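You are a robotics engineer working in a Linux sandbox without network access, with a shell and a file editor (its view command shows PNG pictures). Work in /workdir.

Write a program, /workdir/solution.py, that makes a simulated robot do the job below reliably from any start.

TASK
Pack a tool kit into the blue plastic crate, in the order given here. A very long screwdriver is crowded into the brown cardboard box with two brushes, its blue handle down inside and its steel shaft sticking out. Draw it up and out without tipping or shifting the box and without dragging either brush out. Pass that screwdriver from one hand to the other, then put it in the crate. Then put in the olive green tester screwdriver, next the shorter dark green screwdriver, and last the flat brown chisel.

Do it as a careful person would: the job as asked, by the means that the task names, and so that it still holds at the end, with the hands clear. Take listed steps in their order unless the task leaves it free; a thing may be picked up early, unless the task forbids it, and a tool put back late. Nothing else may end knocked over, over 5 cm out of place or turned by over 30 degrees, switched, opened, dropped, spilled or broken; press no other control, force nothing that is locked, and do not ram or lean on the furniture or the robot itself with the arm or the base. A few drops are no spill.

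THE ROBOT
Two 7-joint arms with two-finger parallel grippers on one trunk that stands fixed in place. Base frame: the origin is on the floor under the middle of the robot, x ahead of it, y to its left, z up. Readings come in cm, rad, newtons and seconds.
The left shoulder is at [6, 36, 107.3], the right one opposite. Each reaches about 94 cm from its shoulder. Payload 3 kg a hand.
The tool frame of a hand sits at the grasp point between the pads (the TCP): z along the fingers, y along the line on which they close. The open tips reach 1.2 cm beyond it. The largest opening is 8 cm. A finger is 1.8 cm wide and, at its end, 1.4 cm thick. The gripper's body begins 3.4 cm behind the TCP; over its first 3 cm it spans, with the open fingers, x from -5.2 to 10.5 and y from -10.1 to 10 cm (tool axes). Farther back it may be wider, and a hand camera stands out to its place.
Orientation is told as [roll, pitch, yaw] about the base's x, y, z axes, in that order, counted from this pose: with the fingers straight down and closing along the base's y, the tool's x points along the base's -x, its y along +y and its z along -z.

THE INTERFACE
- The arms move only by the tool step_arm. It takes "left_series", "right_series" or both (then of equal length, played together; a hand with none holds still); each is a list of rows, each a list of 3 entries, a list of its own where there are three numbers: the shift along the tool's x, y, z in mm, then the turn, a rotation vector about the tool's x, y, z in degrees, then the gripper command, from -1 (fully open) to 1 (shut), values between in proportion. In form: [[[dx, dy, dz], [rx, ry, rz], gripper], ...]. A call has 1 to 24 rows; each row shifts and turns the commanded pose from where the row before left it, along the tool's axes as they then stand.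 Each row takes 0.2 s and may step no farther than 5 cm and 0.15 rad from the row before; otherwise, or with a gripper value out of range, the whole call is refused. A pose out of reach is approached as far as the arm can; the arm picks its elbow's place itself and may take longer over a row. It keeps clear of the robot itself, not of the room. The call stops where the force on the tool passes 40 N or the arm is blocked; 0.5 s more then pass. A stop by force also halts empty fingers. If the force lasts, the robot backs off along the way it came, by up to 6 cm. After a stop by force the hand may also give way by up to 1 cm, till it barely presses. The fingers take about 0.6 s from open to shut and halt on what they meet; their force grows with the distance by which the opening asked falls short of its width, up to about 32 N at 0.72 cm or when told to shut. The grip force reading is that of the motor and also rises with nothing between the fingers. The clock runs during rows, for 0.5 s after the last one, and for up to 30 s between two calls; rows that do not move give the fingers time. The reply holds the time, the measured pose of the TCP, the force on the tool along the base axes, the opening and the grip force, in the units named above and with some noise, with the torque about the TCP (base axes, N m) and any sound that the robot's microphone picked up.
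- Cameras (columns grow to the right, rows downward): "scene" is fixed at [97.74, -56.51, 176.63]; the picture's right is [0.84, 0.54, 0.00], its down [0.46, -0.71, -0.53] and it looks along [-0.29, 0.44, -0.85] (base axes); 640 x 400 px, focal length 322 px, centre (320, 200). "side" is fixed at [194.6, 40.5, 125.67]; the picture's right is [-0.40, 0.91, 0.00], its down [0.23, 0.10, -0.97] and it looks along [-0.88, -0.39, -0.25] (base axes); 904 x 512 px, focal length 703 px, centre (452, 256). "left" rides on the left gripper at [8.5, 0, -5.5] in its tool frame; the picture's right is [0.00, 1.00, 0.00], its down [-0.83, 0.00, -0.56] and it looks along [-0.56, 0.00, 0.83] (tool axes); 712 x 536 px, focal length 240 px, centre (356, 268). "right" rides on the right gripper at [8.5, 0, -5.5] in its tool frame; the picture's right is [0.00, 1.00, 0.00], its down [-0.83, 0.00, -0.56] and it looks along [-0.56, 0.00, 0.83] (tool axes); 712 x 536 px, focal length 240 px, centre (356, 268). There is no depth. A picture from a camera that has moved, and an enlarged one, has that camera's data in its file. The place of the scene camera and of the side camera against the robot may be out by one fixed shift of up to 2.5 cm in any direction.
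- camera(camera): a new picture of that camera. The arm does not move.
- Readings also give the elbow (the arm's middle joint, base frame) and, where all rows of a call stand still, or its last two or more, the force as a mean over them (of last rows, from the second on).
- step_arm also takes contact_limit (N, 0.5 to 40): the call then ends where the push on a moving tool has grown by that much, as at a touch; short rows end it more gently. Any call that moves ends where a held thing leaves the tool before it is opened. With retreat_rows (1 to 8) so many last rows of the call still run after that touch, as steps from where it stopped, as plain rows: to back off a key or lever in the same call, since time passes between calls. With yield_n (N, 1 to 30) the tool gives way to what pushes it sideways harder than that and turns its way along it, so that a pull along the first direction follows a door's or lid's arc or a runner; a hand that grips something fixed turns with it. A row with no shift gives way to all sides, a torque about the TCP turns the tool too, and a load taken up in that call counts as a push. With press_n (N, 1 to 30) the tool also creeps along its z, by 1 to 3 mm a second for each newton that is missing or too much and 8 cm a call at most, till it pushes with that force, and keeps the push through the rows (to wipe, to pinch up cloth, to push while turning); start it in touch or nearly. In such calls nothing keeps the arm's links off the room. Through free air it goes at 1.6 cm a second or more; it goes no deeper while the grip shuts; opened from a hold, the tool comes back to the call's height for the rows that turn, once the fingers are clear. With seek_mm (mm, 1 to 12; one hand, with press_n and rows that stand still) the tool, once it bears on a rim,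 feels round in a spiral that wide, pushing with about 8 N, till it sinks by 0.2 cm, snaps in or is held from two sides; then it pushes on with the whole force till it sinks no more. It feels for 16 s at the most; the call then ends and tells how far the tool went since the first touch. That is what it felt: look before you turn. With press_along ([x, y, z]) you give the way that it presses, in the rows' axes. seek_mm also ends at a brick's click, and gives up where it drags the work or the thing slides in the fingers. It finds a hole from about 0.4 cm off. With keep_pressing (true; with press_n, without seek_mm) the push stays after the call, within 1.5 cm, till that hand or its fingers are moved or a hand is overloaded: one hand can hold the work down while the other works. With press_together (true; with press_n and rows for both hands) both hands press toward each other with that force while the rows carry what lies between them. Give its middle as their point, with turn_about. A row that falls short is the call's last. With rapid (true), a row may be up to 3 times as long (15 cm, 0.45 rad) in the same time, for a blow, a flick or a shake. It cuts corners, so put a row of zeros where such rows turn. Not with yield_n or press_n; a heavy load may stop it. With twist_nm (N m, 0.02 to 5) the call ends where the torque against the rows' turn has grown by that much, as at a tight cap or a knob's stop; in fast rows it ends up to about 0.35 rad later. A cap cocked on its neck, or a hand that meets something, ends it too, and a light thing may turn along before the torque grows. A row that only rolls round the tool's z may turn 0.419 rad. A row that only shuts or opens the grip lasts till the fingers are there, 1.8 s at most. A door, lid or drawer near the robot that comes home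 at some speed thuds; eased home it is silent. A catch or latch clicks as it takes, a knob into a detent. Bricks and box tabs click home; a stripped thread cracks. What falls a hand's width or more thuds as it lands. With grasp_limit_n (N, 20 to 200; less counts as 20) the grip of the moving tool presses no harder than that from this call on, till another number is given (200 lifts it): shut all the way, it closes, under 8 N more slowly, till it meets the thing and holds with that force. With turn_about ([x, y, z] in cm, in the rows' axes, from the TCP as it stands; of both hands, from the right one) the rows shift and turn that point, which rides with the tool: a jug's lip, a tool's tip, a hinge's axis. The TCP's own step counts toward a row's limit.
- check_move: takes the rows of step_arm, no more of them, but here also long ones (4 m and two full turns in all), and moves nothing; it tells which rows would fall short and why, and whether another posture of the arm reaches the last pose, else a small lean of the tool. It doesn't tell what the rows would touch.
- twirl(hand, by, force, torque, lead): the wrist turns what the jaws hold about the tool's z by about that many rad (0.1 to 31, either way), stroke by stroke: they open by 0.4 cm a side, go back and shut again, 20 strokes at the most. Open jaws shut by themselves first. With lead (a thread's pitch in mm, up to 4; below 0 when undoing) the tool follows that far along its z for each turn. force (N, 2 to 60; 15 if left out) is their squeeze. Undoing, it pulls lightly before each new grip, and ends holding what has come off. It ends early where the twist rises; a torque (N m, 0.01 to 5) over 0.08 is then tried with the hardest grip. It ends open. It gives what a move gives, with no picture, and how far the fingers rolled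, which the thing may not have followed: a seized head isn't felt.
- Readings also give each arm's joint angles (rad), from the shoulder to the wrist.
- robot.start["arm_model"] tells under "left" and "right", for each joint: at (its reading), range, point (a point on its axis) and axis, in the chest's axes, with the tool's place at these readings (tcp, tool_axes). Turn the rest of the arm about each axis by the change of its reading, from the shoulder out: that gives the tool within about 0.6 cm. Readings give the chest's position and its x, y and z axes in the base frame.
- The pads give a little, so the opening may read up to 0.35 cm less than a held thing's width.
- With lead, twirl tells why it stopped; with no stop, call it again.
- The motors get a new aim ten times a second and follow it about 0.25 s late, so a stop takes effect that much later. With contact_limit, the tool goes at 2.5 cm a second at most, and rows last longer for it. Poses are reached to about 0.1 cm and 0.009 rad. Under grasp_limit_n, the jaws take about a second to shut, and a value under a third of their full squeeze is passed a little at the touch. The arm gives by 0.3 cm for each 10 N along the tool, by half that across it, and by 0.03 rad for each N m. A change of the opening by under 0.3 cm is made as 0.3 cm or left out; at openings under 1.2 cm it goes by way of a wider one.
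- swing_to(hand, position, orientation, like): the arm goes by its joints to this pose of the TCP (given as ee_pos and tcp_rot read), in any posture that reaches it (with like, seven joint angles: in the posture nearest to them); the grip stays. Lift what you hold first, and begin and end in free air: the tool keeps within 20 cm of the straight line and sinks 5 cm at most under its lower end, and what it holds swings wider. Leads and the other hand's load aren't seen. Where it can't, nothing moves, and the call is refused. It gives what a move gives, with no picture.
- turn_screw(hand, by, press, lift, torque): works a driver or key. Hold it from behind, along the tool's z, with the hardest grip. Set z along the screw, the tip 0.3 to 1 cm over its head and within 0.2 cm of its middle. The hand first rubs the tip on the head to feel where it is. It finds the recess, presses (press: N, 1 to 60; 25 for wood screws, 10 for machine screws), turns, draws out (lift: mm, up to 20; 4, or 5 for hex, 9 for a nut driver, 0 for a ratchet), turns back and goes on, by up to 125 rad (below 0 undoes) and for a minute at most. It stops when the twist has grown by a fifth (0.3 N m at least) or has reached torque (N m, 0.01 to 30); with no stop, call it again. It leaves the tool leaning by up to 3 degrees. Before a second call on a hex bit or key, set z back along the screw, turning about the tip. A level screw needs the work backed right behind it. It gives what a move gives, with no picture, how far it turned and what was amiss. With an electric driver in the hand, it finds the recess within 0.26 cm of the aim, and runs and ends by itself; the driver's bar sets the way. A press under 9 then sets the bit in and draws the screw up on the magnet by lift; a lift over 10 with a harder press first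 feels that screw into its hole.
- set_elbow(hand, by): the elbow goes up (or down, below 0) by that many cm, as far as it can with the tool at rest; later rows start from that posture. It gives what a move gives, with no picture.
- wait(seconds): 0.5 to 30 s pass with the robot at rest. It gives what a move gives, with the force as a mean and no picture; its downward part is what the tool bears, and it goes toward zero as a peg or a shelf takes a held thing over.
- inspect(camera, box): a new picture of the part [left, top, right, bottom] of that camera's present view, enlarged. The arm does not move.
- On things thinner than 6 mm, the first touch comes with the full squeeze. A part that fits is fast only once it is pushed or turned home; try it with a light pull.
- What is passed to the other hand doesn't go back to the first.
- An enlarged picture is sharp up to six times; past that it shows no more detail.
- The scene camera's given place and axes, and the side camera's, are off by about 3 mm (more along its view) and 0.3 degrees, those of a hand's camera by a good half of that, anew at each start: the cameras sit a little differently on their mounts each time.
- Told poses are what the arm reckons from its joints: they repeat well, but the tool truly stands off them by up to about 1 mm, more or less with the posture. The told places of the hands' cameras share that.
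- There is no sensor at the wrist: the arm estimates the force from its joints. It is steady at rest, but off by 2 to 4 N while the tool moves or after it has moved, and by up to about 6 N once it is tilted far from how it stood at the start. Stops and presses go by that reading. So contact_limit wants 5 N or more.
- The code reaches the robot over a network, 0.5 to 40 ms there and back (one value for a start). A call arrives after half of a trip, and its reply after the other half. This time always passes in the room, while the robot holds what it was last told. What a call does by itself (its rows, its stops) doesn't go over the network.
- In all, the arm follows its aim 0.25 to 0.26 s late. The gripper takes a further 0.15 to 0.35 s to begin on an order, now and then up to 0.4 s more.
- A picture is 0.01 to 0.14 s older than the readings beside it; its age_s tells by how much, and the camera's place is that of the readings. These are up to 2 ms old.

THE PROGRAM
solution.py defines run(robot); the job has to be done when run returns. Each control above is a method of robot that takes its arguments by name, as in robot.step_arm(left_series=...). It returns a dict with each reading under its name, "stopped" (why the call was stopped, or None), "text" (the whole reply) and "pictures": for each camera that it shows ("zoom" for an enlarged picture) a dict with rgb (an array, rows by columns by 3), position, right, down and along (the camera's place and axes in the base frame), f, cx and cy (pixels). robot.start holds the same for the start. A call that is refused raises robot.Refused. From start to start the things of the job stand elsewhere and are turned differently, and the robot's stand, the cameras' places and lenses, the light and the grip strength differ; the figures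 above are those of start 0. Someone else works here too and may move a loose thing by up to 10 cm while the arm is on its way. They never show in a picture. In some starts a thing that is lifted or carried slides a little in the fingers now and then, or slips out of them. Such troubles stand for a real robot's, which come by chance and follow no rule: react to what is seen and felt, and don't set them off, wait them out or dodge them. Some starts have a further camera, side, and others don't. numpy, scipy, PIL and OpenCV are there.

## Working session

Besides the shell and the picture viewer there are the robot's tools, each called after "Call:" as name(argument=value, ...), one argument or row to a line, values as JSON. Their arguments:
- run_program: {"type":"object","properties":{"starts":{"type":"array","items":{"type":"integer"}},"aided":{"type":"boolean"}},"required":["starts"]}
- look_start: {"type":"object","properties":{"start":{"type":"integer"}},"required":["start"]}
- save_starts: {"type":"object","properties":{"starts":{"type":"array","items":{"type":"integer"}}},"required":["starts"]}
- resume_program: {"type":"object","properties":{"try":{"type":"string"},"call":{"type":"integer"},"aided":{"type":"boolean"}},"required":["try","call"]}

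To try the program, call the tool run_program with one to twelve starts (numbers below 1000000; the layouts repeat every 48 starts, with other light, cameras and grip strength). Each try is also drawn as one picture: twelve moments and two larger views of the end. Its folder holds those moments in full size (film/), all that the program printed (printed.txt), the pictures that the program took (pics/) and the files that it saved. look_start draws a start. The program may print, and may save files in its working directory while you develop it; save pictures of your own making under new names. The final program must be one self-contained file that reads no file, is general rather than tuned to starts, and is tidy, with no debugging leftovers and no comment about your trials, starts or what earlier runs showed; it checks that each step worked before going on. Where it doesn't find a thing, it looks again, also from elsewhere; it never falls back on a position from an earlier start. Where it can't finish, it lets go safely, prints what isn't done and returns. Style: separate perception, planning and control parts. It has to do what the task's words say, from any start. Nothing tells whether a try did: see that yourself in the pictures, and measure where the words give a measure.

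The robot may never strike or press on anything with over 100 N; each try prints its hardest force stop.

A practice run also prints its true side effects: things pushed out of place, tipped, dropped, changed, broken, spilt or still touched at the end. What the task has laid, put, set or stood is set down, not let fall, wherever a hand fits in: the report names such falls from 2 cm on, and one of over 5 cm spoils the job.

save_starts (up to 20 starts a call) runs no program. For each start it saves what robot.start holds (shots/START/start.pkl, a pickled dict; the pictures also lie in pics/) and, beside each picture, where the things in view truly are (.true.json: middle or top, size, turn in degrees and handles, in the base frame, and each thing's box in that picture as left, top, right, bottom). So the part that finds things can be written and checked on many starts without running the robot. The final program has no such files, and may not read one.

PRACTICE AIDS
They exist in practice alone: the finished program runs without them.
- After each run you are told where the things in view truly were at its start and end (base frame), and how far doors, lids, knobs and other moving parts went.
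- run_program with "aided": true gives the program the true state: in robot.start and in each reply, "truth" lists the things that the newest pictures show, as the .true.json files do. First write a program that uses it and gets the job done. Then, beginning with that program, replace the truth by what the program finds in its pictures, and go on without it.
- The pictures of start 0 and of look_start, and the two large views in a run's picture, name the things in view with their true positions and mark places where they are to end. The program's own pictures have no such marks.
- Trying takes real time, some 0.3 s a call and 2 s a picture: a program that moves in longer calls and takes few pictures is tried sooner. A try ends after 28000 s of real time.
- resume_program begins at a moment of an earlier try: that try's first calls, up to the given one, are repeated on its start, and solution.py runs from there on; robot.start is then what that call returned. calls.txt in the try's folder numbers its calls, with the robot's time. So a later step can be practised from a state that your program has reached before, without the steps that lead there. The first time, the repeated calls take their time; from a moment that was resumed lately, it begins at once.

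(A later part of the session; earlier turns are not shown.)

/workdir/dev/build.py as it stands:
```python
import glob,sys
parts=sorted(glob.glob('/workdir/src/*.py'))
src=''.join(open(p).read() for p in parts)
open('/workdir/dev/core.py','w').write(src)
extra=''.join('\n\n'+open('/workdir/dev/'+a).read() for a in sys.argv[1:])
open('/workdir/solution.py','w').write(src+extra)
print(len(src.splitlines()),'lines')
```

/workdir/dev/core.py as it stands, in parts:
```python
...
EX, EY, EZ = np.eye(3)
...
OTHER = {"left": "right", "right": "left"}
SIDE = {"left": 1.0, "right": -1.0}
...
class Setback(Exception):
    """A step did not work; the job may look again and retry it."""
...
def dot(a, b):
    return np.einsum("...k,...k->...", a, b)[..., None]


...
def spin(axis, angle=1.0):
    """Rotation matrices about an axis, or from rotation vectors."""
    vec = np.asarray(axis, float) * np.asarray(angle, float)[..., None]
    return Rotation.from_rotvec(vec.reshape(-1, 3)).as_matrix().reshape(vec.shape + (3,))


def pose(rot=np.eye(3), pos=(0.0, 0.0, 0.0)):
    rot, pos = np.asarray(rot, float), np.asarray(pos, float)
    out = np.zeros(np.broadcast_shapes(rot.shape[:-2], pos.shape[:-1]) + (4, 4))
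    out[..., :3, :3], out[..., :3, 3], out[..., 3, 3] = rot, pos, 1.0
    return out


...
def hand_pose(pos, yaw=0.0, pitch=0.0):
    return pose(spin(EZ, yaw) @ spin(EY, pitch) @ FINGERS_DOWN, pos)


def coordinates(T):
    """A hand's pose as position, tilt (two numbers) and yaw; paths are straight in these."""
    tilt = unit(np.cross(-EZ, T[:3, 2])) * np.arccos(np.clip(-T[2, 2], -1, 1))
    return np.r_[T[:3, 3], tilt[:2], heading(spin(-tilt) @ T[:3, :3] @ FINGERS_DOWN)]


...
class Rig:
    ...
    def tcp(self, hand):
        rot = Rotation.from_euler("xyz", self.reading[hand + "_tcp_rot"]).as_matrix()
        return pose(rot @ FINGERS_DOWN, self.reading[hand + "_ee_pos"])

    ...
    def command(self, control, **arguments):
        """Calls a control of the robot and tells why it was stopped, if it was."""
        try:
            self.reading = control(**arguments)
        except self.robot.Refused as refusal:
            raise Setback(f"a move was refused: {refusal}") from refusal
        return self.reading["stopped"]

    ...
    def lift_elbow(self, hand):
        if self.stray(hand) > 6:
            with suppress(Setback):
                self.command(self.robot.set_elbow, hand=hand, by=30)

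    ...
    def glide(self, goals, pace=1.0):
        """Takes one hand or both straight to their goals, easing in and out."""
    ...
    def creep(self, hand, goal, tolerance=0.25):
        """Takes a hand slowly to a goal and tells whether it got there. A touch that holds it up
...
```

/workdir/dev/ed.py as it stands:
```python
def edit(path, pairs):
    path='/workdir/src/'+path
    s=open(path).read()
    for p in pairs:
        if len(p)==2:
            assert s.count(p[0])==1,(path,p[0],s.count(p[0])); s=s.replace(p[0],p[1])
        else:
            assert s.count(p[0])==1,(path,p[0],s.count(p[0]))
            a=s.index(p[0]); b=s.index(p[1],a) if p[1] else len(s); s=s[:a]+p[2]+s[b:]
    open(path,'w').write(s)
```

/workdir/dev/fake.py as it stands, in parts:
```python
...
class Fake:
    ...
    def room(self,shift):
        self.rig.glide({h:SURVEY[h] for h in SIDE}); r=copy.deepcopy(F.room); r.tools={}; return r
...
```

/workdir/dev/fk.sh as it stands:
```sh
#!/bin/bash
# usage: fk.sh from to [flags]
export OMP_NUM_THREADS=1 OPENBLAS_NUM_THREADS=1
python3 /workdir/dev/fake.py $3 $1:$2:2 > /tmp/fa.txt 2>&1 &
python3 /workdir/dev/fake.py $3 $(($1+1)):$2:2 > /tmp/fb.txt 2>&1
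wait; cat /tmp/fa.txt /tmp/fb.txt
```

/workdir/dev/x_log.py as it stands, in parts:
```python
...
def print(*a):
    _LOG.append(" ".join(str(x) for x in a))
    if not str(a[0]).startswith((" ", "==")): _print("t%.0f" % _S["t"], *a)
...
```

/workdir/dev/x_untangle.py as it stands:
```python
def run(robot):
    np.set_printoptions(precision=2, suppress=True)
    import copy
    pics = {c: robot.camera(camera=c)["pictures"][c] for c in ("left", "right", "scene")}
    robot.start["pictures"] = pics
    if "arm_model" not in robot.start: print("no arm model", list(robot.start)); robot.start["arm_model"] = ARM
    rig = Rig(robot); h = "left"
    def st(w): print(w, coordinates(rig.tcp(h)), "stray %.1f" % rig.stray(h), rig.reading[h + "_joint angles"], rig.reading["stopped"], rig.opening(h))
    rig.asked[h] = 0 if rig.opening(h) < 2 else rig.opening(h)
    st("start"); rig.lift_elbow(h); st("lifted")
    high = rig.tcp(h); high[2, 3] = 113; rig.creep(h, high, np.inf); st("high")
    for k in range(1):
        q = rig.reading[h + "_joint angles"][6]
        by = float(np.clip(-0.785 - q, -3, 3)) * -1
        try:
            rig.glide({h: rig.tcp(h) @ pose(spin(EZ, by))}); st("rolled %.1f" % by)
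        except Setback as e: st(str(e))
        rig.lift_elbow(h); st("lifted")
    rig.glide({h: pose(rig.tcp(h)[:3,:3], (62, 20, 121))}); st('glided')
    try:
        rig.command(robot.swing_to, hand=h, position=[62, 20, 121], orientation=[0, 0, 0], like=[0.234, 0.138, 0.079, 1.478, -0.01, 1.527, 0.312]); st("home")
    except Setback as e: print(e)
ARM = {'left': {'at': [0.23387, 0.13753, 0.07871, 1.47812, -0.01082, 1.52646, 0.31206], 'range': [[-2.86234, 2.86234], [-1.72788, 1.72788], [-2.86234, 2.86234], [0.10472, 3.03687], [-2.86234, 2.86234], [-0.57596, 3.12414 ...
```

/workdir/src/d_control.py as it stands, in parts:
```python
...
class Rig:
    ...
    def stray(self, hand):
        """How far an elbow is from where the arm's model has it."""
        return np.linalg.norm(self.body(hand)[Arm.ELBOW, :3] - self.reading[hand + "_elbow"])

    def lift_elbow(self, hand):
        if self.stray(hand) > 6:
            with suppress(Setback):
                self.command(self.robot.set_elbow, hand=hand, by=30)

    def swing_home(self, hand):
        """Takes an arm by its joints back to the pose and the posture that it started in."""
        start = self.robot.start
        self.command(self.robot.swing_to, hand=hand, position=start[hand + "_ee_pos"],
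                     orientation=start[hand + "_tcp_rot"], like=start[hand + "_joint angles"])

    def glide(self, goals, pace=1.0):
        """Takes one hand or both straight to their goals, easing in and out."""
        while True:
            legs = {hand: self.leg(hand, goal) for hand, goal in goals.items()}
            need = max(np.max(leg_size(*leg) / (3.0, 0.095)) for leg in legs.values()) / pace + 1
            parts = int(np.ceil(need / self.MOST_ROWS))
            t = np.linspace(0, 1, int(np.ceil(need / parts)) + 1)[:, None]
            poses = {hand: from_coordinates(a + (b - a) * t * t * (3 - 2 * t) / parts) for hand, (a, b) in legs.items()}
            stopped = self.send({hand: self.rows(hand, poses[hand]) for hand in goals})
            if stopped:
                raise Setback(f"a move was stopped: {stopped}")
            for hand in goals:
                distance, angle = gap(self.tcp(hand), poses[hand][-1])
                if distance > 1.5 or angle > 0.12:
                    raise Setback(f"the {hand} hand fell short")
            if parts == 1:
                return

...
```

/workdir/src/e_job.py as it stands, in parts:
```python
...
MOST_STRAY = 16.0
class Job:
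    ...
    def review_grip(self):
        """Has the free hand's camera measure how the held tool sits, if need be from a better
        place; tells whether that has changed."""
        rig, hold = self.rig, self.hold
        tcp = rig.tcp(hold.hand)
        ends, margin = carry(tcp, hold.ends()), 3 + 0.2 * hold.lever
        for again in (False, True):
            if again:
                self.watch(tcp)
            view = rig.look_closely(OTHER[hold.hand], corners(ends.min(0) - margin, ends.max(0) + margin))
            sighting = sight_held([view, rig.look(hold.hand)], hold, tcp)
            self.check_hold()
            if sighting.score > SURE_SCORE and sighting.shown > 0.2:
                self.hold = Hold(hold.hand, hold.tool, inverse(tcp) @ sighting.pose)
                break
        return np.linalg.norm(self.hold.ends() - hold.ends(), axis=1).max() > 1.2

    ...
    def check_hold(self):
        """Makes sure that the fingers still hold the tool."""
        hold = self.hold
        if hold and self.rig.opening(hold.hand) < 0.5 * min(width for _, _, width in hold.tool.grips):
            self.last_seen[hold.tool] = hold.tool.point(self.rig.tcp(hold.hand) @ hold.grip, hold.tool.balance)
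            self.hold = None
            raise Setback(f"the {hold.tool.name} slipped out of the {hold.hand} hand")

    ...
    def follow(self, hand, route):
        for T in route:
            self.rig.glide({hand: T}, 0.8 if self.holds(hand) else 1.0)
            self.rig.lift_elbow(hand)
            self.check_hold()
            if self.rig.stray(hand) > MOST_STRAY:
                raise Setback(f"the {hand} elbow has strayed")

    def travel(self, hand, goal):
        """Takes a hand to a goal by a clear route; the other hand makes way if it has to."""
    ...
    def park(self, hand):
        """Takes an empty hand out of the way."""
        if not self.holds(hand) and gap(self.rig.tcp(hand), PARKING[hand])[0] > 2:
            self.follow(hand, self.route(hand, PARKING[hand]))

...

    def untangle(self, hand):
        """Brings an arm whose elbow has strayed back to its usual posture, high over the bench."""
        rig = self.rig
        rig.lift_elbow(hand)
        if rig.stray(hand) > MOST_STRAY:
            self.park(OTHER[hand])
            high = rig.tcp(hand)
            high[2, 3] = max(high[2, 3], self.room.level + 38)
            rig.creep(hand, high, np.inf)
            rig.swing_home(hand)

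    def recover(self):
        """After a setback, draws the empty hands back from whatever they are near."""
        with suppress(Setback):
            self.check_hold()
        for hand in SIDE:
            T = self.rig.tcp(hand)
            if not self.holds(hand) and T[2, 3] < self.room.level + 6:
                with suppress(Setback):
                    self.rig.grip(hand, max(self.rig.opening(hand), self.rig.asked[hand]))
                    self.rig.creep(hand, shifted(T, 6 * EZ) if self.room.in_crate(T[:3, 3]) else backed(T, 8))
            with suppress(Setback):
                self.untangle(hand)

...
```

Call:
resume_program(
  try="017_start84",
  call=77,
  aided=true,
)

```text
start 84: the program ran to its end; ended at 216 s after 10 calls; force stops 0; side effects: tester screwdriver is still touched; picture: runs/023_start84/film.png
truly, at the start (base frame, cm): screwdriver middle [76.0, -22.4, 76.0], turned -83.0 degrees; resale crate top [81.5, 28.0, 76.2], turned -178.0 degrees; tester screwdriver middle [58.4, 6.0, 75.7], turned -31.0 degrees; screwdriver middle [53.9, -1.9, 75.8], turned 180.0 degrees; cold chisel middle [52.6, -22.8, 75.5], turned 178.0 degrees; box middle [84.0, -9.0, 82.5], turned 77.0 degrees; hand brush middle [82.8, -14.6, 89.2], turned 77.0 degrees; wire brush middle [79.0, -12.4, 85.9], turned 67.0 degrees
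truly, at the end (base frame, cm): screwdriver middle [82.1, 27.2, 77.2], turned -31.0 degrees; resale crate top [81.5, 28.0, 76.2], turned -178.0 degrees; tester screwdriver middle [62.8, 22.0, 118.0], turned 67.0 degrees; screwdriver middle [53.9, -1.9, 75.8], turned 180.0 degrees; cold chisel middle [52.6, -22.8, 75.5], turned 178.0 degrees; box middle [84.0, -9.0, 82.5], turned 77.0 degrees
start [47.92 19.81 92.41 -0.28  0.06  1.49] stray 47.8 [-1.304, 1.721, 1.677, 2.452, -1.417, 1.525, -3.644] None 1.29
lifted [47.92 19.81 92.4  -0.28  0.06  1.49] stray 47.7 [-1.304, 1.719, 1.676, 2.452, -1.415, 1.524, -3.646] None 1.29
high [ 48.05  19.74 112.95  -0.28   0.06   1.49] stray 40.5 [-1.204, 1.429, 2.087, 2.224, -0.955, 1.651, -3.636] None 1.29
rolled -2.9 [ 48.07  19.81 112.96  -0.28   0.06  -1.94] stray 24.3 [-1.569, 0.852, 2.086, 2.285, -0.478, 1.255, -1.15] None 1.29
lifted [ 48.04  19.76 112.94  -0.28   0.06  -1.94] stray 7.9 [-2.213, 0.424, 2.548, 2.311, 0.059, 1.145, -1.59] None 1.29
glided [ 61.97  20.01 121.02  -0.28   0.06  -1.94] stray 2.1 [-2.065, -0.103, 2.196, 1.646, 0.374, 1.468, -1.852] None 1.29
a move was refused: it found no way there; nothing moved
```

```bash
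cd /workdir && python3 - <<'E'
s=open('/workdir/dev/x_untangle.py').read()
a=s.index('    try:\n        rig.command(robot.swing_to'); b=s.index('ARM = ')
s=s[:a]+'''    home = np.array([0.234, 0.138, 0.079, 1.478, -0.01, 1.527, 0.312])
    for share in (1.0, 0.35, 0.5, 1.0):
        q = np.array(rig.reading[h + "_joint angles"]); like = q + share * (home - q); like[6] = q[6]
        try:
            rig.command(robot.swing_to, hand=h, position=rig.reading[h + "_ee_pos"], orientation=rig.reading[h + "_tcp_rot"], like=like.tolist()); st("swung %.2f" % share)
        except Setback as e: print(share, e)
'''+s[b:]
open('/workdir/dev/x_untangle.py','w').write(s)
E
python3 dev/build.py x_untangle.py
```

```text
1990 lines
```

Call:
resume_program(
  try="017_start84",
  call=77,
  aided=true,
)

```text
start 84: the program ran to its end; ended at 216 s after 13 calls; force stops 0; side effects: tester screwdriver is still touched; picture: runs/024_start84/film.png
truly, at the start (base frame, cm): screwdriver middle [76.0, -22.4, 76.0], turned -83.0 degrees; resale crate top [81.5, 28.0, 76.2], turned -178.0 degrees; tester screwdriver middle [58.4, 6.0, 75.7], turned -31.0 degrees; screwdriver middle [53.9, -1.9, 75.8], turned 180.0 degrees; cold chisel middle [52.6, -22.8, 75.5], turned 178.0 degrees; box middle [84.0, -9.0, 82.5], turned 77.0 degrees; hand brush middle [82.8, -14.6, 89.2], turned 77.0 degrees; wire brush middle [79.0, -12.4, 85.9], turned 67.0 degrees
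truly, at the end (base frame, cm): screwdriver middle [82.1, 27.2, 77.2], turned -31.0 degrees; resale crate top [81.5, 28.0, 76.2], turned -178.0 degrees; tester screwdriver middle [62.9, 22.0, 117.9], turned 67.0 degrees; screwdriver middle [53.9, -1.9, 75.8], turned 180.0 degrees; cold chisel middle [52.6, -22.8, 75.5], turned 178.0 degrees; box middle [84.0, -9.0, 82.5], turned 77.0 degrees
start [47.92 19.81 92.41 -0.28  0.06  1.49] stray 47.8 [-1.304, 1.721, 1.677, 2.452, -1.417, 1.525, -3.644] None 1.29
lifted [47.92 19.81 92.4  -0.28  0.06  1.49] stray 47.7 [-1.304, 1.719, 1.676, 2.452, -1.415, 1.524, -3.646] None 1.29
high [ 48.02  19.75 112.94  -0.28   0.06   1.49] stray 40.6 [-1.204, 1.431, 2.089, 2.225, -0.955, 1.651, -3.634] None 1.29
rolled -2.8 [ 48.07  19.77 112.97  -0.28   0.06  -1.95] stray 23.9 [-1.576, 0.841, 2.091, 2.288, -0.471, 1.25, -1.166] None 1.29
lifted [ 48.04  19.7  112.95  -0.28   0.06  -1.95] stray 7.9 [-2.211, 0.426, 2.548, 2.311, 0.056, 1.143, -1.597] None 1.29
glided [ 62.    20.07 120.94  -0.28   0.06  -1.94] stray 2.2 [-2.063, -0.105, 2.192, 1.646, 0.372, 1.468, -1.857] None 1.29
1.0 a move was refused: it found no way there; nothing moved
0.35 a move was refused: it found no way there; nothing moved
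0.5 a move was refused: it found no way there; nothing moved
1.0 a move was refused: it found no way there; nothing moved
```

```bash
cd /workdir && python3 - <<'E'
s=open('/workdir/dev/x_untangle.py').read()
a=s.index('    st("start")'); b=s.index('ARM = ')
s=s[:a]+'''    st("start")
    high = rig.tcp(h); high[2, 3] = 113; rig.creep(h, high, np.inf); st("high")
    by = rig.reading[h + "_joint angles"][6] + 0.785
    rig.glide({h: rig.tcp(h) @ pose(spin(EZ, by))}); st("rolled %.1f" % by)
    rig.glide({h: hand_pose((76, 26, 116), coordinates(rig.tcp(h))[5])}); st("out")
    rig.lift_elbow(h); st("lifted")
    rig.lift_elbow(h); st("lifted")
    rig.glide({h: hand_pose((55, 26, 116), coordinates(rig.tcp(h))[5])}); st("in")
'''+s[b:]
open('/workdir/dev/x_untangle.py','w').write(s)
E
python3 dev/build.py x_untangle.py
```

```text
1990 lines
```

Call:
resume_program(
  try="017_start84",
  call=77,
  aided=true,
)

```text
start 84: the program ran to its end; ended at 221 s after 10 calls; force stops 0; side effects: tester screwdriver is still touched; picture: runs/025_start84/film.png
truly, at the start (base frame, cm): screwdriver middle [76.0, -22.4, 76.0], turned -83.0 degrees; resale crate top [81.5, 28.0, 76.2], turned -178.0 degrees; tester screwdriver middle [58.4, 6.0, 75.7], turned -31.0 degrees; screwdriver middle [53.9, -1.9, 75.8], turned 180.0 degrees; cold chisel middle [52.6, -22.8, 75.5], turned 178.0 degrees; box middle [84.0, -9.0, 82.5], turned 77.0 degrees; hand brush middle [82.8, -14.6, 89.2], turned 77.0 degrees; wire brush middle [79.0, -12.4, 85.9], turned 67.0 degrees
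truly, at the end (base frame, cm): screwdriver middle [82.1, 27.2, 77.2], turned -31.0 degrees; resale crate top [81.5, 28.0, 76.2], turned -178.0 degrees; tester screwdriver middle [56.0, 28.7, 113.8], turned 69.0 degrees; screwdriver middle [53.9, -1.9, 75.8], turned 180.0 degrees; cold chisel middle [52.6, -22.8, 75.5], turned 178.0 degrees; box middle [84.0, -9.0, 82.5], turned 77.0 degrees; plastic crate middle [81.5, 28.0, 83.5], turned -178.0 degrees
start [47.92 19.81 92.41 -0.28  0.06  1.49] stray 47.8 [-1.304, 1.721, 1.677, 2.452, -1.417, 1.525, -3.644] None 1.29
high [ 48.    19.74 112.91  -0.28   0.06   1.49] stray 40.5 [-1.204, 1.429, 2.087, 2.225, -0.955, 1.649, -3.634] None 1.29
rolled -2.8 [ 48.06  19.76 112.94  -0.28   0.06  -1.95] stray 24.3 [-1.567, 0.853, 2.086, 2.286, -0.483, 1.255, -1.155] None 1.29
out [ 75.97  26.04 115.94   0.    -0.    -1.95] stray 9.4 [-0.485, 0.796, 1.152, 1.059, -0.717, 1.658, -1.506] None 1.29
lifted [ 75.96  26.04 115.94   0.    -0.    -1.95] stray 9.4 [-0.487, 0.796, 1.152, 1.061, -0.716, 1.658, -1.504] None 1.29
lifted [ 75.96  26.04 115.93   0.    -0.    -1.95] stray 9.4 [-0.487, 0.796, 1.152, 1.061, -0.716, 1.658, -1.504] None 1.29
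in [ 54.98  25.97 116.15   0.     0.    -1.95] stray 16.0 [-1.567, 0.574, 2.018, 2.023, -0.518, 1.415, -1.333] None 1.29
```

Call:
resume_program(
  try="017_start51",
  call=60,
  aided=true,
)

```text
start 51: the program ran to its end; ended at 183 s after 11 calls; force stops 0; side effects: big screwdriver is still touched; picture: runs/026_start51/film.png
truly, at the start (base frame, cm): screwdriver middle [80.4, -30.9, 76.0], turned -71.0 degrees; resale crate top [96.7, 28.0, 76.2], turned -174.0 degrees; tester screwdriver middle [58.7, 4.7, 75.7], turned -178.0 degrees; screwdriver middle [71.1, -10.0, 75.8], turned 165.0 degrees; cold chisel middle [61.5, -35.5, 75.5], turned -127.0 degrees; box middle [89.8, -8.7, 82.5], turned -122.0 degrees
truly, at the end (base frame, cm): screwdriver middle [66.8, -15.3, 84.3], turned 70.0 degrees; resale crate top [96.7, 28.0, 76.2], turned -174.0 degrees; tester screwdriver middle [58.7, 4.7, 75.7], turned -178.0 degrees; screwdriver middle [71.1, -10.0, 75.8], turned 165.0 degrees; cold chisel middle [61.5, -35.5, 75.5], turned -127.0 degrees; box middle [89.8, -8.7, 82.5], turned -122.0 degrees; shard middle [90.8, -42.6, 75.7], turned 147.0 degrees; shard middle [89.0, -46.1, 75.4], turned 172.0 degrees; hand brush middle [93.0, -3.5, 89.4], turned -122.0 degrees; casing middle [85.5, -51.4, 76.2], turned 27.0 degrees; plug middle [81.6, -54.5, 76.8], turned 67.0 degrees; wire brush middle [96.0, -7.1, 86.0], turned -121.0 degrees; relay middle [89.5, -51.1, 79.1], turned -13.0 degrees; wire coil middle [87.9, -54.8, 80.0], turned -83.0 degrees; relay middle [92.9, -48.3, 76.4], turned 136.0 degrees; shard middle [93.0, -50.8, 77.4], turned 133.0 degrees
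start [53.67 -4.11 99.25 -0.34 -0.47  2.3 ] stray 29.9 [2.091, 1.056, -1.517, 2.166, 1.611, 0.819, 2.065] None 4.21
high [ 52.43  -6.18 110.04  -0.42  -0.46   2.19] stray 33.2 [2.147, 1.206, -1.794, 2.114, 1.595, 1.119, 2.073] None 4.21
rolled 2.9 [ 52.49  -6.27 110.1   -0.41  -0.46  -0.68] stray 33.7 [2.138, 1.227, -1.803, 2.108, 1.604, 1.14, -0.785] None 4.21
out [ 75.93  26.13 115.8   -0.01   0.    -0.68] stray 13.0 [0.82, 1.014, -1.517, 1.028, 1.063, 1.812, -0.93] None 4.21
lifted [ 75.95  26.07 115.91  -0.     0.    -0.68] stray 3.4 [0.447, 0.572, -0.48, 1.086, 0.255, 1.541, -0.651] None 4.21
lifted [ 75.95  26.07 115.91  -0.     0.    -0.68] stray 3.4 [0.447, 0.572, -0.48, 1.086, 0.255, 1.541, -0.651] None 4.21
in [ 54.94  26.04 116.    -0.     0.    -0.68] stray 2.6 [0.656, -0.213, -0.419, 2.056, -0.087, 1.281, -0.405] None 4.21
```

```bash
cd /workdir && python3 - <<'E'
s=open('/workdir/dev/x_untangle.py').read()
a=s.index('    rig.glide({h: hand_pose((76'); b=s.index('ARM = ')
s=s[:a]+'''    rig.glide({h: hand_pose((72, 26, 113), coordinates(rig.tcp(h))[5])}); st("out")
    rig.lift_elbow(h); st("lifted"); print(rig.reading["text"][:300])
    for by in (5, 2, -3, 30):
        rig.command(robot.set_elbow, hand=h, by=by); st("by %d" % by); print(rig.reading["text"][:150].replace("\\n", " "))
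    try:
        rig.command(robot.swing_to, hand=h, position=[66, 26, 118], orientation=rig.reading[h + "_tcp_rot"], like=[0.234, 0.138, 0.079, 1.478, -0.01, 1.527, -1.5]); st("home")
    except Setback as e: print(e)
'''+s[b:]
open('/workdir/dev/x_untangle.py','w').write(s)
E
python3 dev/build.py x_untangle.py
```

```text
1990 lines
```

Call:
resume_program(
  try="017_start84",
  call=77,
  aided=true,
)

```text
start 84: the program ran to its end; ended at 222 s after 13 calls; force stops 0; side effects: tester screwdriver is still touched; picture: runs/027_start84/film.png
truly, at the start (base frame, cm): screwdriver middle [76.0, -22.4, 76.0], turned -83.0 degrees; resale crate top [81.5, 28.0, 76.2], turned -178.0 degrees; tester screwdriver middle [58.4, 6.0, 75.7], turned -31.0 degrees; screwdriver middle [53.9, -1.9, 75.8], turned 180.0 degrees; cold chisel middle [52.6, -22.8, 75.5], turned 178.0 degrees; box middle [84.0, -9.0, 82.5], turned 77.0 degrees; hand brush middle [82.8, -14.6, 89.2], turned 77.0 degrees; wire brush middle [79.0, -12.4, 85.9], turned 67.0 degrees
truly, at the end (base frame, cm): screwdriver middle [82.1, 27.2, 77.2], turned -31.0 degrees; resale crate top [81.5, 28.0, 76.2], turned -178.0 degrees; tester screwdriver middle [67.1, 28.7, 115.7], turned 69.0 degrees; screwdriver middle [53.9, -1.9, 75.8], turned 180.0 degrees; cold chisel middle [52.6, -22.8, 75.5], turned 178.0 degrees; box middle [84.0, -9.0, 82.5], turned 77.0 degrees; plastic crate middle [81.5, 28.0, 83.5], turned -178.0 degrees
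start [47.92 19.81 92.41 -0.28  0.06  1.49] stray 47.8 [-1.304, 1.721, 1.677, 2.452, -1.417, 1.525, -3.644] None 1.29
high [ 47.98  19.79 112.95  -0.28   0.06   1.49] stray 40.5 [-1.206, 1.429, 2.089, 2.225, -0.953, 1.651, -3.636] None 1.29
rolled -2.9 [ 48.05  19.81 112.92  -0.28   0.06  -1.94] stray 24.4 [-1.567, 0.853, 2.084, 2.286, -0.48, 1.255, -1.155] None 1.29
out [ 71.94  25.98 113.11   0.    -0.    -1.94] stray 12.9 [-0.721, 0.703, 1.269, 1.405, -0.67, 1.506, -1.428] None 1.29
lifted [ 71.97  26.   113.08   0.    -0.    -1.94] stray 6.0 [-0.438, 0.447, 0.756, 1.433, -0.309, 1.381, -1.614] None 1.29
t: 215.7
left_ee_pos: [71.97, 26.0, 113.08]
left_tcp_rot: [0.002, 0.002, -1.941]
left_ft_force: [-0.1, -0.6, 0.5]
left_moment: [0.02, 0.04, 0.09]
left_gripper_width: 1.29
left_finger_force: 42.8
left_joint angles: [-0.438, 0.447, 0.756, 1.433, -0.309, 1.381, -1.614]
left_elbow: [25.6, 39.02, 133.2]

by 5 [ 71.96  25.99 113.09   0.    -0.    -1.94] stray 3.9 [-0.271, 0.393, 0.529, 1.438, -0.201, 1.361, -1.676] None 1.29
t: 216.8 left_ee_pos: [71.96, 25.99, 113.09] left_tcp_rot: [0.002, 0.002, -1.941] left_ft_force: [-0.2, 0.5, -0.2] left_moment: [-0.05, -0.02, 0.03] l
by 2 [ 71.97  26.01 113.07   0.    -0.    -1.94] stray 3.9 [-0.272, 0.394, 0.531, 1.438, -0.201, 1.361, -1.674] None 1.29
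t: 217.6 left_ee_pos: [71.97, 26.01, 113.07] left_tcp_rot: [0.002, 0.002, -1.941] left_ft_force: [-0.2, 0.6, -0.2] left_moment: [-0.06, -0.02, 0.02] l
by -3 [ 71.98  26.04 113.09   0.    -0.    -1.94] stray 11.2 [-0.679, 0.632, 1.162, 1.412, -0.578, 1.466, -1.473] None 1.29
t: 219.2 left_ee_pos: [71.98, 26.04, 113.09] left_tcp_rot: [0.0, 0.002, -1.941] left_ft_force: [0.3, -0.1, -0.6] left_moment: [-0.06, 0.03, -0.01] lef
by 30 [ 71.95  26.   113.08   0.    -0.    -1.94] stray 5.4 [-0.398, 0.431, 0.7, 1.435, -0.279, 1.375, -1.63] None 1.29
t: 220.6 left_ee_pos: [71.95, 26.0, 113.08] left_tcp_rot: [0.002, 0.002, -1.941] left_ft_force: [-0.1, -0.7, -1.5] left_moment: [0.11, 0.08, 0.1] left
home [ 66.02  26.02 117.99   0.     0.    -1.94] stray 0.5 [0.021, 0.15, 0.159, 1.599, -0.026, 1.396, -1.765] None 1.29
```

```bash
cd /workdir && dev/py - <<'E'
from ed import edit
edit('d_control.py',[
('    def swing_home(self, hand):','    def glide(self','''    def unwind(self, hand):
        """Rolls a hand to the middle of its last joint's range."""
        model = self.robot.start["arm_model"][hand]
        way = np.sign(np.dot(model["axis"][6], model["tool_axes"][2]))
        by = way * (np.mean(model["range"][6]) - self.reading[hand + "_joint angles"][6])
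        self.glide({hand: self.tcp(hand) @ pose(spin(EZ, by))})

    def resume_posture(self, hand):
        """Takes an arm by its joints to the kind of posture that it started in; the hand ends where it is."""
        like = [*self.robot.start[hand + "_joint angles"][:6], self.reading[hand + "_joint angles"][6]]
        self.command(self.robot.swing_to, hand=hand, position=self.reading[hand + "_ee_pos"],
                     orientation=self.reading[hand + "_tcp_rot"], like=like)

'''),
])
edit('e_job.py',[
('''            self.rig.lift_elbow(hand)
            self.check_hold()
            if self.rig.stray(hand) > MOST_STRAY:
                raise Setback(f"the {hand} elbow has strayed")
''','''            self.check_hold()
            if self.rig.stray(hand) > MOST_STRAY:
                raise Setback(f"the {hand} elbow has strayed")
            self.rig.lift_elbow(hand)
'''),
('    def untangle(self, hand):','    def recover(self','''    def untangle(self, hand):
        """Brings an arm whose elbow has strayed back to its usual posture, stretched out high over the bench."""
        rig = self.rig
        self.park(OTHER[hand])
        high = rig.tcp(hand)
        high[2, 3] = max(high[2, 3], self.room.level + 40)
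        rig.creep(hand, high, np.inf)
        rig.unwind(hand)
        rig.glide({hand: hand_pose((72, SIDE[hand] * 26, high[2, 3]), coordinates(rig.tcp(hand))[5])})
        rig.lift_elbow(hand)
        rig.resume_posture(hand)

'''),
('''            with suppress(Setback):
                self.untangle(hand)
''','''            if self.rig.stray(hand) > MOST_STRAY:
                with suppress(Setback):
                    self.untangle(hand)
'''),
])
E
python3 dev/build.py x_log.py && (time timeout 550 dev/fk.sh 8 20 -t) 2>&1 | cut -c1-220 | tail -60
```

```text
1999 lines
  8 ok   falls 0.5 0.3 0.4 -0.0 hand 0.6 arm 2.3 load 1.4 other 4.6 reach 1.4 grasps 7 t299 cpu27
 10 ok   falls 0.1 0.2 0.1 0.3 hand 1.2 arm 2.1 load 1.1 other 4.5 reach 1.0 grasps 6 t284 cpu35 
      Setback: the chisel is no longer between the fingers.
 12 ok   falls 0.3 0.1 -0.0 0.3 hand 1.1 arm 2.2 load 1.1 other 2.5 reach 1.4 grasps 10 t353 cpu59 
      Setback: the short screwdriver is no longer between the fingers. 
      SLIP long screwdriver left fall 3.8 crate 
      SLIP short screwdriver left fall 18.8 crate
 14 ok   falls 0.3 0.4 0.3 0.4 hand 0.7 arm 2.5 load 1.7 other 3.0 reach 1.0 grasps 7 t262 cpu24
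 16 ok   falls 0.4 0.1 0.1 0.1 hand 2.0 arm 2.4 load 1.9 other 2.8 reach 2.4 grasps 5 t226 cpu18
 18 ok   falls 0.4 0.3 0.5 0.3 hand 0.4 arm 1.5 load 1.4 other 3.0 reach 1.7 grasps 6 t254 cpu29
  9 ok   falls 0.2 0.2 0.3 0.5 hand 1.4 arm 2.3 load 2.2 other 2.9 reach 2.6 grasps 7 t263 cpu51 
      Setback: there is no clear route for the right hand. 
      SLIP chisel left fall 0.8 crate
 11 ok   falls 0.3 -0.0 0.2 0.4 hand 0.8 arm 3.6 load 1.1 other 2.5 reach 1.8 grasps 7 t276 cpu45 
      Setback: the long screwdriver is no longer between the fingers. 
      SLIP chisel left fall 21.4 crate
 13 ok   falls 0.0 0.0 0.2 0.7 hand 0.8 arm 2.8 load 1.3 other 1.9 reach 1.0 grasps 9 t378 cpu48 
      Setback: the tester screwdriver is no longer between the fingers. 
      Setback: the chisel is no longer between the fingers.
 15 ok   falls 0.6 0.3 0.6 0.2 hand 1.4 arm 1.8 load 1.6 other 2.1 reach 1.3 grasps 6 t256 cpu24
 17 ok   falls 0.2 0.3 0.3 1.1 hand 1.3 arm 1.1 load 1.5 other 4.2 reach 1.2 grasps 9 t316 cpu39 
      SLIP chisel left fall 20.5 crate
 19 ok   falls 0.4 0.3 0.1 0.1 hand 2.0 arm 2.3 load 2.1 other 1.6 reach 3.4 grasps 5 t205 cpu19

real	3m48.261s
user	6m53.225s
sys	0m3.861s
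```

Call:
run_program(
  starts=[51,84,54,7,8,15,16,17,19,21,23,24],
  aided=true,
)

```text
start 51: the program ran to its end; ended at 631 s after 237 calls; force stops 0; side effects: none; picture: runs/028_start51/film.png
truly, at the start (base frame, cm): screwdriver middle [80.4, -30.9, 76.0], turned -71.0 degrees; resale crate top [96.7, 28.0, 76.2], turned -174.0 degrees; tester screwdriver middle [58.7, 4.7, 75.7], turned -178.0 degrees; screwdriver middle [71.1, -10.0, 75.8], turned 165.0 degrees; cold chisel middle [61.5, -35.5, 75.5], turned -127.0 degrees; box middle [89.8, -8.7, 82.5], turned -122.0 degrees
truly, at the end (base frame, cm): screwdriver middle [98.0, 29.2, 77.2], turned 30.0 degrees; resale crate top [96.7, 28.0, 76.2], turned -174.0 degrees; tester screwdriver middle [88.8, 31.0, 76.9], turned 26.0 degrees; screwdriver middle [85.6, 27.9, 76.9], turned -160.0 degrees; cold chisel middle [87.6, 28.8, 78.1], turned -6.0 degrees; box middle [89.8, -8.7, 82.5], turned -122.0 degrees
t108 Setback: the long screwdriver is no longer between the fingers.
t177 The crate has been moved.
t189 The crate has been moved.
t197 The crate has been moved.
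t205 The crate has been moved.
t212 The crate has been moved.
t224 The crate has been moved.
t232 The crate has been moved.
t245 The crate has been moved.
t256 The crate has been moved.
t269 The crate has been moved.
t310 The long screwdriver is in the crate.
t382 The tester screwdriver is in the crate.
t406 Setback: the short screwdriver is no longer between the fingers.
t506 The short screwdriver is in the crate.
t623 The chisel is in the crate.

start 84: the program ran to its end; ended at 472 s after 176 calls; force stops 0; side effects: none; picture: runs/028_start84/film.png
truly, at the start (base frame, cm): screwdriver middle [76.0, -22.4, 76.0], turned -83.0 degrees; resale crate top [81.5, 28.0, 76.2], turned -178.0 degrees; tester screwdriver middle [58.4, 6.0, 75.7], turned -31.0 degrees; screwdriver middle [53.9, -1.9, 75.8], turned 180.0 degrees; cold chisel middle [52.6, -22.8, 75.5], turned 178.0 degrees; box middle [84.0, -9.0, 82.5], turned 77.0 degrees; hand brush middle [82.8, -14.6, 89.2], turned 77.0 degrees; wire brush middle [79.0, -12.4, 85.9], turned 67.0 degrees
truly, at the end (base frame, cm): screwdriver middle [81.8, 29.0, 77.2], turned 29.0 degrees; resale crate top [81.5, 28.0, 76.2], turned -178.0 degrees; tester screwdriver middle [74.1, 32.2, 76.9], turned 46.0 degrees; screwdriver middle [82.9, 21.4, 76.9], turned -126.0 degrees; cold chisel middle [81.3, 33.9, 76.7], turned -116.0 degrees; box middle [84.0, -9.0, 82.5], turned 77.0 degrees
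t146 Setback: the long screwdriver is no longer between the fingers.
t302 The long screwdriver is in the crate.
t355 The tester screwdriver is in the crate.
t410 The short screwdriver is in the crate.
t465 The chisel is in the crate.

start 54: the program ran to its end; ended at 535 s after 219 calls; force stops 0; side effects: none; picture: runs/028_start54/film.png
truly, at the start (base frame, cm): screwdriver middle [81.7, -25.6, 76.1], turned -90.0 degrees; resale crate top [78.7, 27.4, 76.2], turned 88.0 degrees; tester screwdriver middle [57.7, 14.9, 75.7], turned 76.0 degrees; screwdriver middle [63.2, -9.3, 75.8], turned -39.0 degrees; cold chisel middle [62.6, -23.3, 75.5], turned -18.0 degrees; box middle [99.5, -9.1, 82.5], turned 135.0 degrees
truly, at the end (base frame, cm): screwdriver middle [81.5, 27.6, 77.2], turned 65.0 degrees; resale crate top [78.7, 27.4, 76.2], turned 88.0 degrees; tester screwdriver middle [73.3, 38.5, 76.9], turned 135.0 degrees; screwdriver middle [74.6, 30.7, 76.9], turned -3.0 degrees; cold chisel middle [73.3, 24.5, 76.7], turned -153.0 degrees; box middle [99.5, -9.1, 82.5], turned 135.0 degrees
t193 The long screwdriver is in the crate.
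t253 The tester screwdriver is in the crate.
t274 Setback: the short screwdriver is no longer between the fingers.
t315 Setback: a move was stopped: stopped in row 6 (left hand): the held thing left the tool; the commanded pose is now the measured one.
t338 Setback: the short screwdriver is no longer between the fingers.
t394 The short screwdriver is in the crate.
t427 Setback: a move was stopped: stopped in row 10 (left hand): the held thing left the tool; the commanded pose is now the measured one.
t468 Setback: the left hand lost what it held.
t528 The chisel is in the crate.

start 7: the program ran to its end; ended at 381 s after 148 calls; force stops 0; side effects: none; picture: runs/028_start7/film.png
truly, at the start (base frame, cm): screwdriver middle [81.7, -20.6, 76.1], turned -90.0 degrees; resale crate top [90.5, 33.4, 76.2], turned -3.0 degrees; tester screwdriver middle [63.4, -17.2, 75.7], turned 17.0 degrees; screwdriver middle [58.6, 2.2, 75.8], turned 25.0 degrees; cold chisel middle [54.9, -26.3, 75.5], turned -106.0 degrees; box middle [104.3, -10.0, 82.5], turned 92.0 degrees
truly, at the end (base frame, cm): screwdriver middle [91.3, 36.6, 77.2], turned 23.0 degrees; resale crate top [90.5, 33.4, 76.2], turned -3.0 degrees; tester screwdriver middle [91.3, 32.1, 76.9], turned 47.0 degrees; screwdriver middle [84.2, 40.4, 76.9], turned 41.0 degrees; cold chisel middle [84.7, 28.8, 76.7], turned -140.0 degrees; box middle [104.3, -10.0, 82.5], turned 92.0 degrees
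t189 The long screwdriver is in the crate.
t245 The tester screwdriver is in the crate.
t298 The short screwdriver is in the crate.
t317 Setback: the chisel is no longer between the fingers.
t376 The chisel is in the crate.

start 8: the program ran to its end; ended at 480 s after 192 calls; force stops 0; side effects: none; picture: runs/028_start8/film.png
truly, at the start (base frame, cm): screwdriver middle [81.7, -25.6, 76.1], turned -90.0 degrees; resale crate top [71.2, 28.8, 76.2], turned 157.0 degrees; tester screwdriver middle [62.5, -24.4, 75.7], turned 179.0 degrees; screwdriver middle [62.1, -12.1, 75.8], turned 174.0 degrees; cold chisel middle [58.7, -36.0, 75.5], turned 78.0 degrees; box middle [93.9, -12.2, 82.5], turned 82.0 degrees; plastic crate middle [71.2, 28.8, 83.5], turned 157.0 degrees
truly, at the end (base frame, cm): screwdriver middle [72.7, 31.3, 77.2], turned 3.0 degrees; resale crate top [71.2, 28.8, 76.2], turned 157.0 degrees; tester screwdriver middle [75.0, 25.4, 76.9], turned 33.0 degrees; screwdriver middle [64.5, 24.7, 76.9], turned -143.0 degrees; cold chisel middle [68.1, 37.1, 76.7], turned -136.0 degrees; box middle [93.9, -12.2, 82.5], turned 82.0 degrees
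t134 Setback: the long screwdriver is no longer between the fingers.
t231 The long screwdriver is in the crate.
t295 The tester screwdriver is in the crate.
t325 Setback: a move was stopped: stopped in row 9 (left hand): the held thing left the tool; the commanded pose is now the measured one.
t373 The short screwdriver is in the crate.
t475 The chisel is in the crate.

start 15: the program ran to its end; ended at 408 s after 172 calls; force stops 0; side effects: none; picture: runs/028_start15/film.png
truly, at the start (base frame, cm): screwdriver middle [76.7, -20.6, 76.1], turned -90.0 degrees; resale crate top [86.6, 34.5, 76.2], turned 7.0 degrees; tester screwdriver middle [66.5, 7.4, 75.7], turned 35.0 degrees; screwdriver middle [65.3, -6.6, 75.8], turned -148.0 degrees; cold chisel middle [49.8, -3.5, 75.5], turned 99.0 degrees; box middle [101.0, -6.7, 82.5], turned -63.0 degrees
truly, at the end (base frame, cm): screwdriver middle [87.5, 36.2, 77.2], turned 35.0 degrees; resale crate top [86.6, 34.5, 76.2], turned 7.0 degrees; tester screwdriver middle [80.0, 39.2, 76.9], turned 46.0 degrees; screwdriver middle [86.0, 28.0, 76.9], turned -106.0 degrees; cold chisel middle [81.5, 37.5, 76.7], turned 48.0 degrees; box middle [101.0, -6.7, 82.5], turned -63.0 degrees
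t104 Setback: the long screwdriver is no longer between the fingers.
t224 The long screwdriver is in the crate.
t243 Setback: the tester screwdriver is no longer between the fingers.
t301 The tester screwdriver is in the crate.
t349 The short screwdriver is in the crate.
t402 The chisel is in the crate.

start 16: the program ran to its end; ended at 358 s after 140 calls; force stops 0; side effects: none; picture: runs/028_start16/film.png
truly, at the start (base frame, cm): screwdriver middle [76.7, -25.6, 76.1], turned -90.0 degrees; resale crate top [74.6, 29.6, 76.2], turned 172.0 degrees; tester screwdriver middle [59.1, 1.9, 75.7], turned 173.0 degrees; screwdriver middle [59.3, -10.3, 75.8], turned -167.0 degrees; cold chisel middle [54.8, -28.3, 75.5], turned 120.0 degrees; box middle [89.1, -1.8, 82.5], turned 170.0 degrees; plastic crate middle [74.6, 29.6, 83.5], turned 172.0 degrees
truly, at the end (base frame, cm): screwdriver middle [75.0, 30.3, 77.2], turned 23.0 degrees; resale crate top [74.6, 29.6, 76.2], turned 172.0 degrees; tester screwdriver middle [77.2, 23.6, 76.9], turned -146.0 degrees; screwdriver middle [65.0, 31.3, 76.9], turned -140.0 degrees; cold chisel middle [73.5, 36.0, 76.7], turned -122.0 degrees; box middle [89.1, -1.8, 82.5], turned 170.0 degrees
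t184 The long screwdriver is in the crate.
t244 The tester screwdriver is in the crate.
t296 The short screwdriver is in the crate.
t352 The chisel is in the crate.

start 17: the program ran to its end; ended at 399 s after 156 calls; force stops 0; side effects: none; picture: runs/028_start17/film.png
truly, at the start (base frame, cm): screwdriver middle [76.7, -25.6, 76.1], turned -90.0 degrees; resale crate top [89.6, 25.4, 76.2], turned -176.0 degrees; tester screwdriver middle [55.2, -12.9, 75.7], turned 1.0 degrees; screwdriver middle [69.0, -6.5, 75.8], turned -26.0 degrees; cold chisel middle [59.6, -5.4, 75.5], turned -107.0 degrees; box middle [99.6, -8.2, 82.5], turned -166.0 degrees
truly, at the end (base frame, cm): screwdriver middle [89.6, 26.8, 77.2], turned 35.0 degrees; resale crate top [89.6, 25.4, 76.2], turned -176.0 degrees; tester screwdriver middle [80.6, 29.4, 76.9], turned 18.0 degrees; screwdriver middle [88.7, 21.8, 76.9], turned 62.0 degrees; cold chisel middle [81.6, 25.7, 76.7], turned -140.0 degrees; box middle [99.6, -8.2, 82.5], turned -166.0 degrees
t104 Setback: the long screwdriver is no longer between the fingers.
t204 The long screwdriver is in the crate.
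t265 The tester screwdriver is in the crate.
t284 Setback: the short screwdriver is no longer between the fingers.
t344 The short screwdriver is in the crate.
t393 The chisel is in the crate.

start 19: the program ran to its end; ended at 419 s after 184 calls; force stops 0; side effects: none; picture: runs/028_start19/film.png
truly, at the start (base frame, cm): screwdriver middle [71.7, -20.6, 76.1], turned -90.0 degrees; resale crate top [66.4, 28.3, 76.2], turned 161.0 degrees; tester screwdriver middle [47.1, -1.6, 75.7], turned -77.0 degrees; screwdriver middle [64.8, 0.2, 75.8], turned 60.0 degrees; cold chisel middle [47.8, -16.5, 75.5], turned 111.0 degrees; box middle [97.4, -6.7, 82.5], turned 117.0 degrees; plastic crate middle [66.4, 28.3, 83.5], turned 161.0 degrees
truly, at the end (base frame, cm): screwdriver middle [66.6, 29.4, 77.2], turned 10.0 degrees; resale crate top [66.4, 28.3, 76.2], turned 161.0 degrees; tester screwdriver middle [71.0, 20.5, 76.9], turned -72.0 degrees; screwdriver middle [63.7, 35.5, 76.9], turned 58.0 degrees; cold chisel middle [75.8, 24.4, 76.7], turned 143.0 degrees; box middle [97.4, -6.7, 82.5], turned 117.0 degrees
t105 Setback: the long screwdriver is no longer between the fingers.
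t200 The long screwdriver is in the crate.
t221 Setback: the tester screwdriver is no longer between the fingers.
t240 Setback: the tester screwdriver is no longer between the fingers.
t287 The tester screwdriver is in the crate.
t314 Setback: a move was stopped: stopped in row 9 (left hand): the held thing left the tool; the commanded pose is now the measured one.
t364 The short screwdriver is in the crate.
t416 The chisel is in the crate.

start 21: the program ran to its end; ended at 443 s after 179 calls; force stops 0; side effects: none; picture: runs/028_start21/film.png
truly, at the start (base frame, cm): screwdriver middle [81.7, -25.6, 76.1], turned -90.0 degrees; resale crate top [95.3, 25.9, 76.2], turned -10.0 degrees; tester screwdriver middle [66.2, -4.1, 75.7], turned -16.0 degrees; screwdriver middle [75.1, -6.2, 75.8], turned -96.0 degrees; cold chisel middle [56.6, -17.3, 75.5], turned 73.0 degrees; box middle [108.9, -9.5, 82.5], turned -172.0 degrees
truly, at the end (base frame, cm): screwdriver middle [97.0, 31.8, 77.2], turned 11.0 degrees; resale crate top [95.3, 25.9, 76.2], turned -10.0 degrees; tester screwdriver middle [89.2, 25.4, 76.8], turned 20.0 degrees; screwdriver middle [90.5, 27.0, 77.0], turned -4.0 degrees; cold chisel middle [89.5, 22.9, 76.7], turned 27.0 degrees; box middle [108.9, -9.5, 82.5], turned -172.0 degrees
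t150 Setback: the left hand closed to 2.2 cm, not to 2.9 cm.
t229 The long screwdriver is in the crate.
t253 Setback: the tester screwdriver is no longer between the fingers.
t297 The tester screwdriver is in the crate.
t362 The short screwdriver is in the crate.
t382 Setback: the chisel is no longer between the fingers.
t437 The chisel is in the crate.

start 23: the program ran to its end; ended at 423 s after 180 calls; force stops 0; side effects: none; picture: runs/028_start23/film.png
truly, at the start (base frame, cm): screwdriver middle [76.7, -20.6, 76.1], turned -90.0 degrees; resale crate top [79.0, 31.2, 76.2], turned 176.0 degrees; tester screwdriver middle [57.0, 3.8, 75.7], turned 84.0 degrees; screwdriver middle [63.9, -4.7, 75.8], turned 44.0 degrees; cold chisel middle [57.1, -20.0, 75.5], turned -38.0 degrees; box middle [100.0, -10.7, 82.5], turned -128.0 degrees
truly, at the end (base frame, cm): screwdriver middle [78.5, 31.7, 77.2], turned 143.0 degrees; resale crate top [79.0, 31.2, 76.2], turned 176.0 degrees; tester screwdriver middle [70.6, 30.4, 76.9], turned 118.0 degrees; screwdriver middle [87.1, 36.2, 76.9], turned 47.0 degrees; cold chisel middle [78.3, 25.7, 76.7], turned -67.0 degrees; box middle [100.0, -10.7, 82.5], turned -128.0 degrees
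t69 Setback: the long screwdriver is no longer between the fingers.
t170 The long screwdriver is in the crate.
t222 The tester screwdriver is in the crate.
t274 The short screwdriver is in the crate.
t290 Setback: the chisel is no longer between the fingers.
t324 Setback: the chisel is no longer between the fingers.
t349 Setback: a move was stopped: stopped in row 16 (left hand): the held thing left the tool; the commanded pose is now the measured one.
t371 Setback: the chisel is no longer between the fingers.
t419 The chisel is in the crate.

start 24: the program ran to its end; ended at 403 s after 165 calls; force stops 0; side effects: shard b46 was pushed out of place; picture: runs/028_start24/film.png
truly, at the start (base frame, cm): screwdriver middle [76.7, -20.6, 76.1], turned -90.0 degrees; resale crate top [76.2, 33.1, 76.2], turned 1.0 degrees; tester screwdriver middle [51.7, 7.6, 75.7], turned -99.0 degrees; screwdriver middle [56.4, -4.0, 75.8], turned 142.0 degrees; cold chisel middle [57.9, -34.4, 75.5], turned -92.0 degrees; box middle [93.9, -16.0, 82.5], turned 106.0 degrees
truly, at the end (base frame, cm): screwdriver middle [76.1, 33.9, 77.2], turned 33.0 degrees; resale crate top [76.2, 33.1, 76.2], turned 1.0 degrees; tester screwdriver middle [82.6, 29.3, 76.9], turned -134.0 degrees; screwdriver middle [65.5, 16.9, 75.7], turned 167.0 degrees; cold chisel middle [57.9, -34.4, 75.5], turned -92.0 degrees; box middle [93.9, -16.0, 82.5], turned 106.0 degrees
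t72 Setback: the right hand lost what it held.
t117 Setback: the long screwdriver slipped out of the right hand.
t229 The long screwdriver is in the crate.
t249 Setback: the tester screwdriver is no longer between the fingers.
t299 The tester screwdriver is in the crate.
t316 Setback: the short screwdriver is no longer between the fingers.
t340 Setback: a move was stopped: stopped in row 5 (left hand): the held thing left the tool; the commanded pose is now the measured one.
t344 Setback: the short screwdriver slipped out of the left hand.
t370 Setback: there is no clear way to take the short screwdriver.
t370 Setback: there is no clear way to take the short screwdriver.
t370 Setback: there is no clear way to take the short screwdriver.
t370 Setback: there is no clear way to take the short screwdriver.
t370 Setback: there is no clear way to take the short screwdriver.
t370 Setback: there is no clear way to take the short screwdriver.
t370 Setback: there is no clear way to take the short screwdriver.
t370 Setback: there is no clear way to take the short screwdriver.
t370 Setback: there is no clear way to take the short screwdriver.
t370 Setback: there is no clear way to take the short screwdriver.
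t370 Setback: there is no clear way to take the short screwdriver.
t370 Setback: there is no clear way to take the short screwdriver.
t370 Setback: there is no clear way to take the short screwdriver.
t370 Setback: there is no clear way to take the short screwdriver.
t370 Setback: there is no clear way to take the short screwdriver.
t370 Setback: there is no clear way to take the short screwdriver.
t370 Setback: there is no clear way to take the short screwdriver.
t370 Setback: there is no clear way to take the short screwdriver.
t370 Setback: there is no clear way to take the short screwdriver.
t370 Setback: there is no clear way to take the short screwdriver.
t370 Stopped: the short screwdriver could not be packed.
t370 Not packed: short screwdriver, chisel.
```

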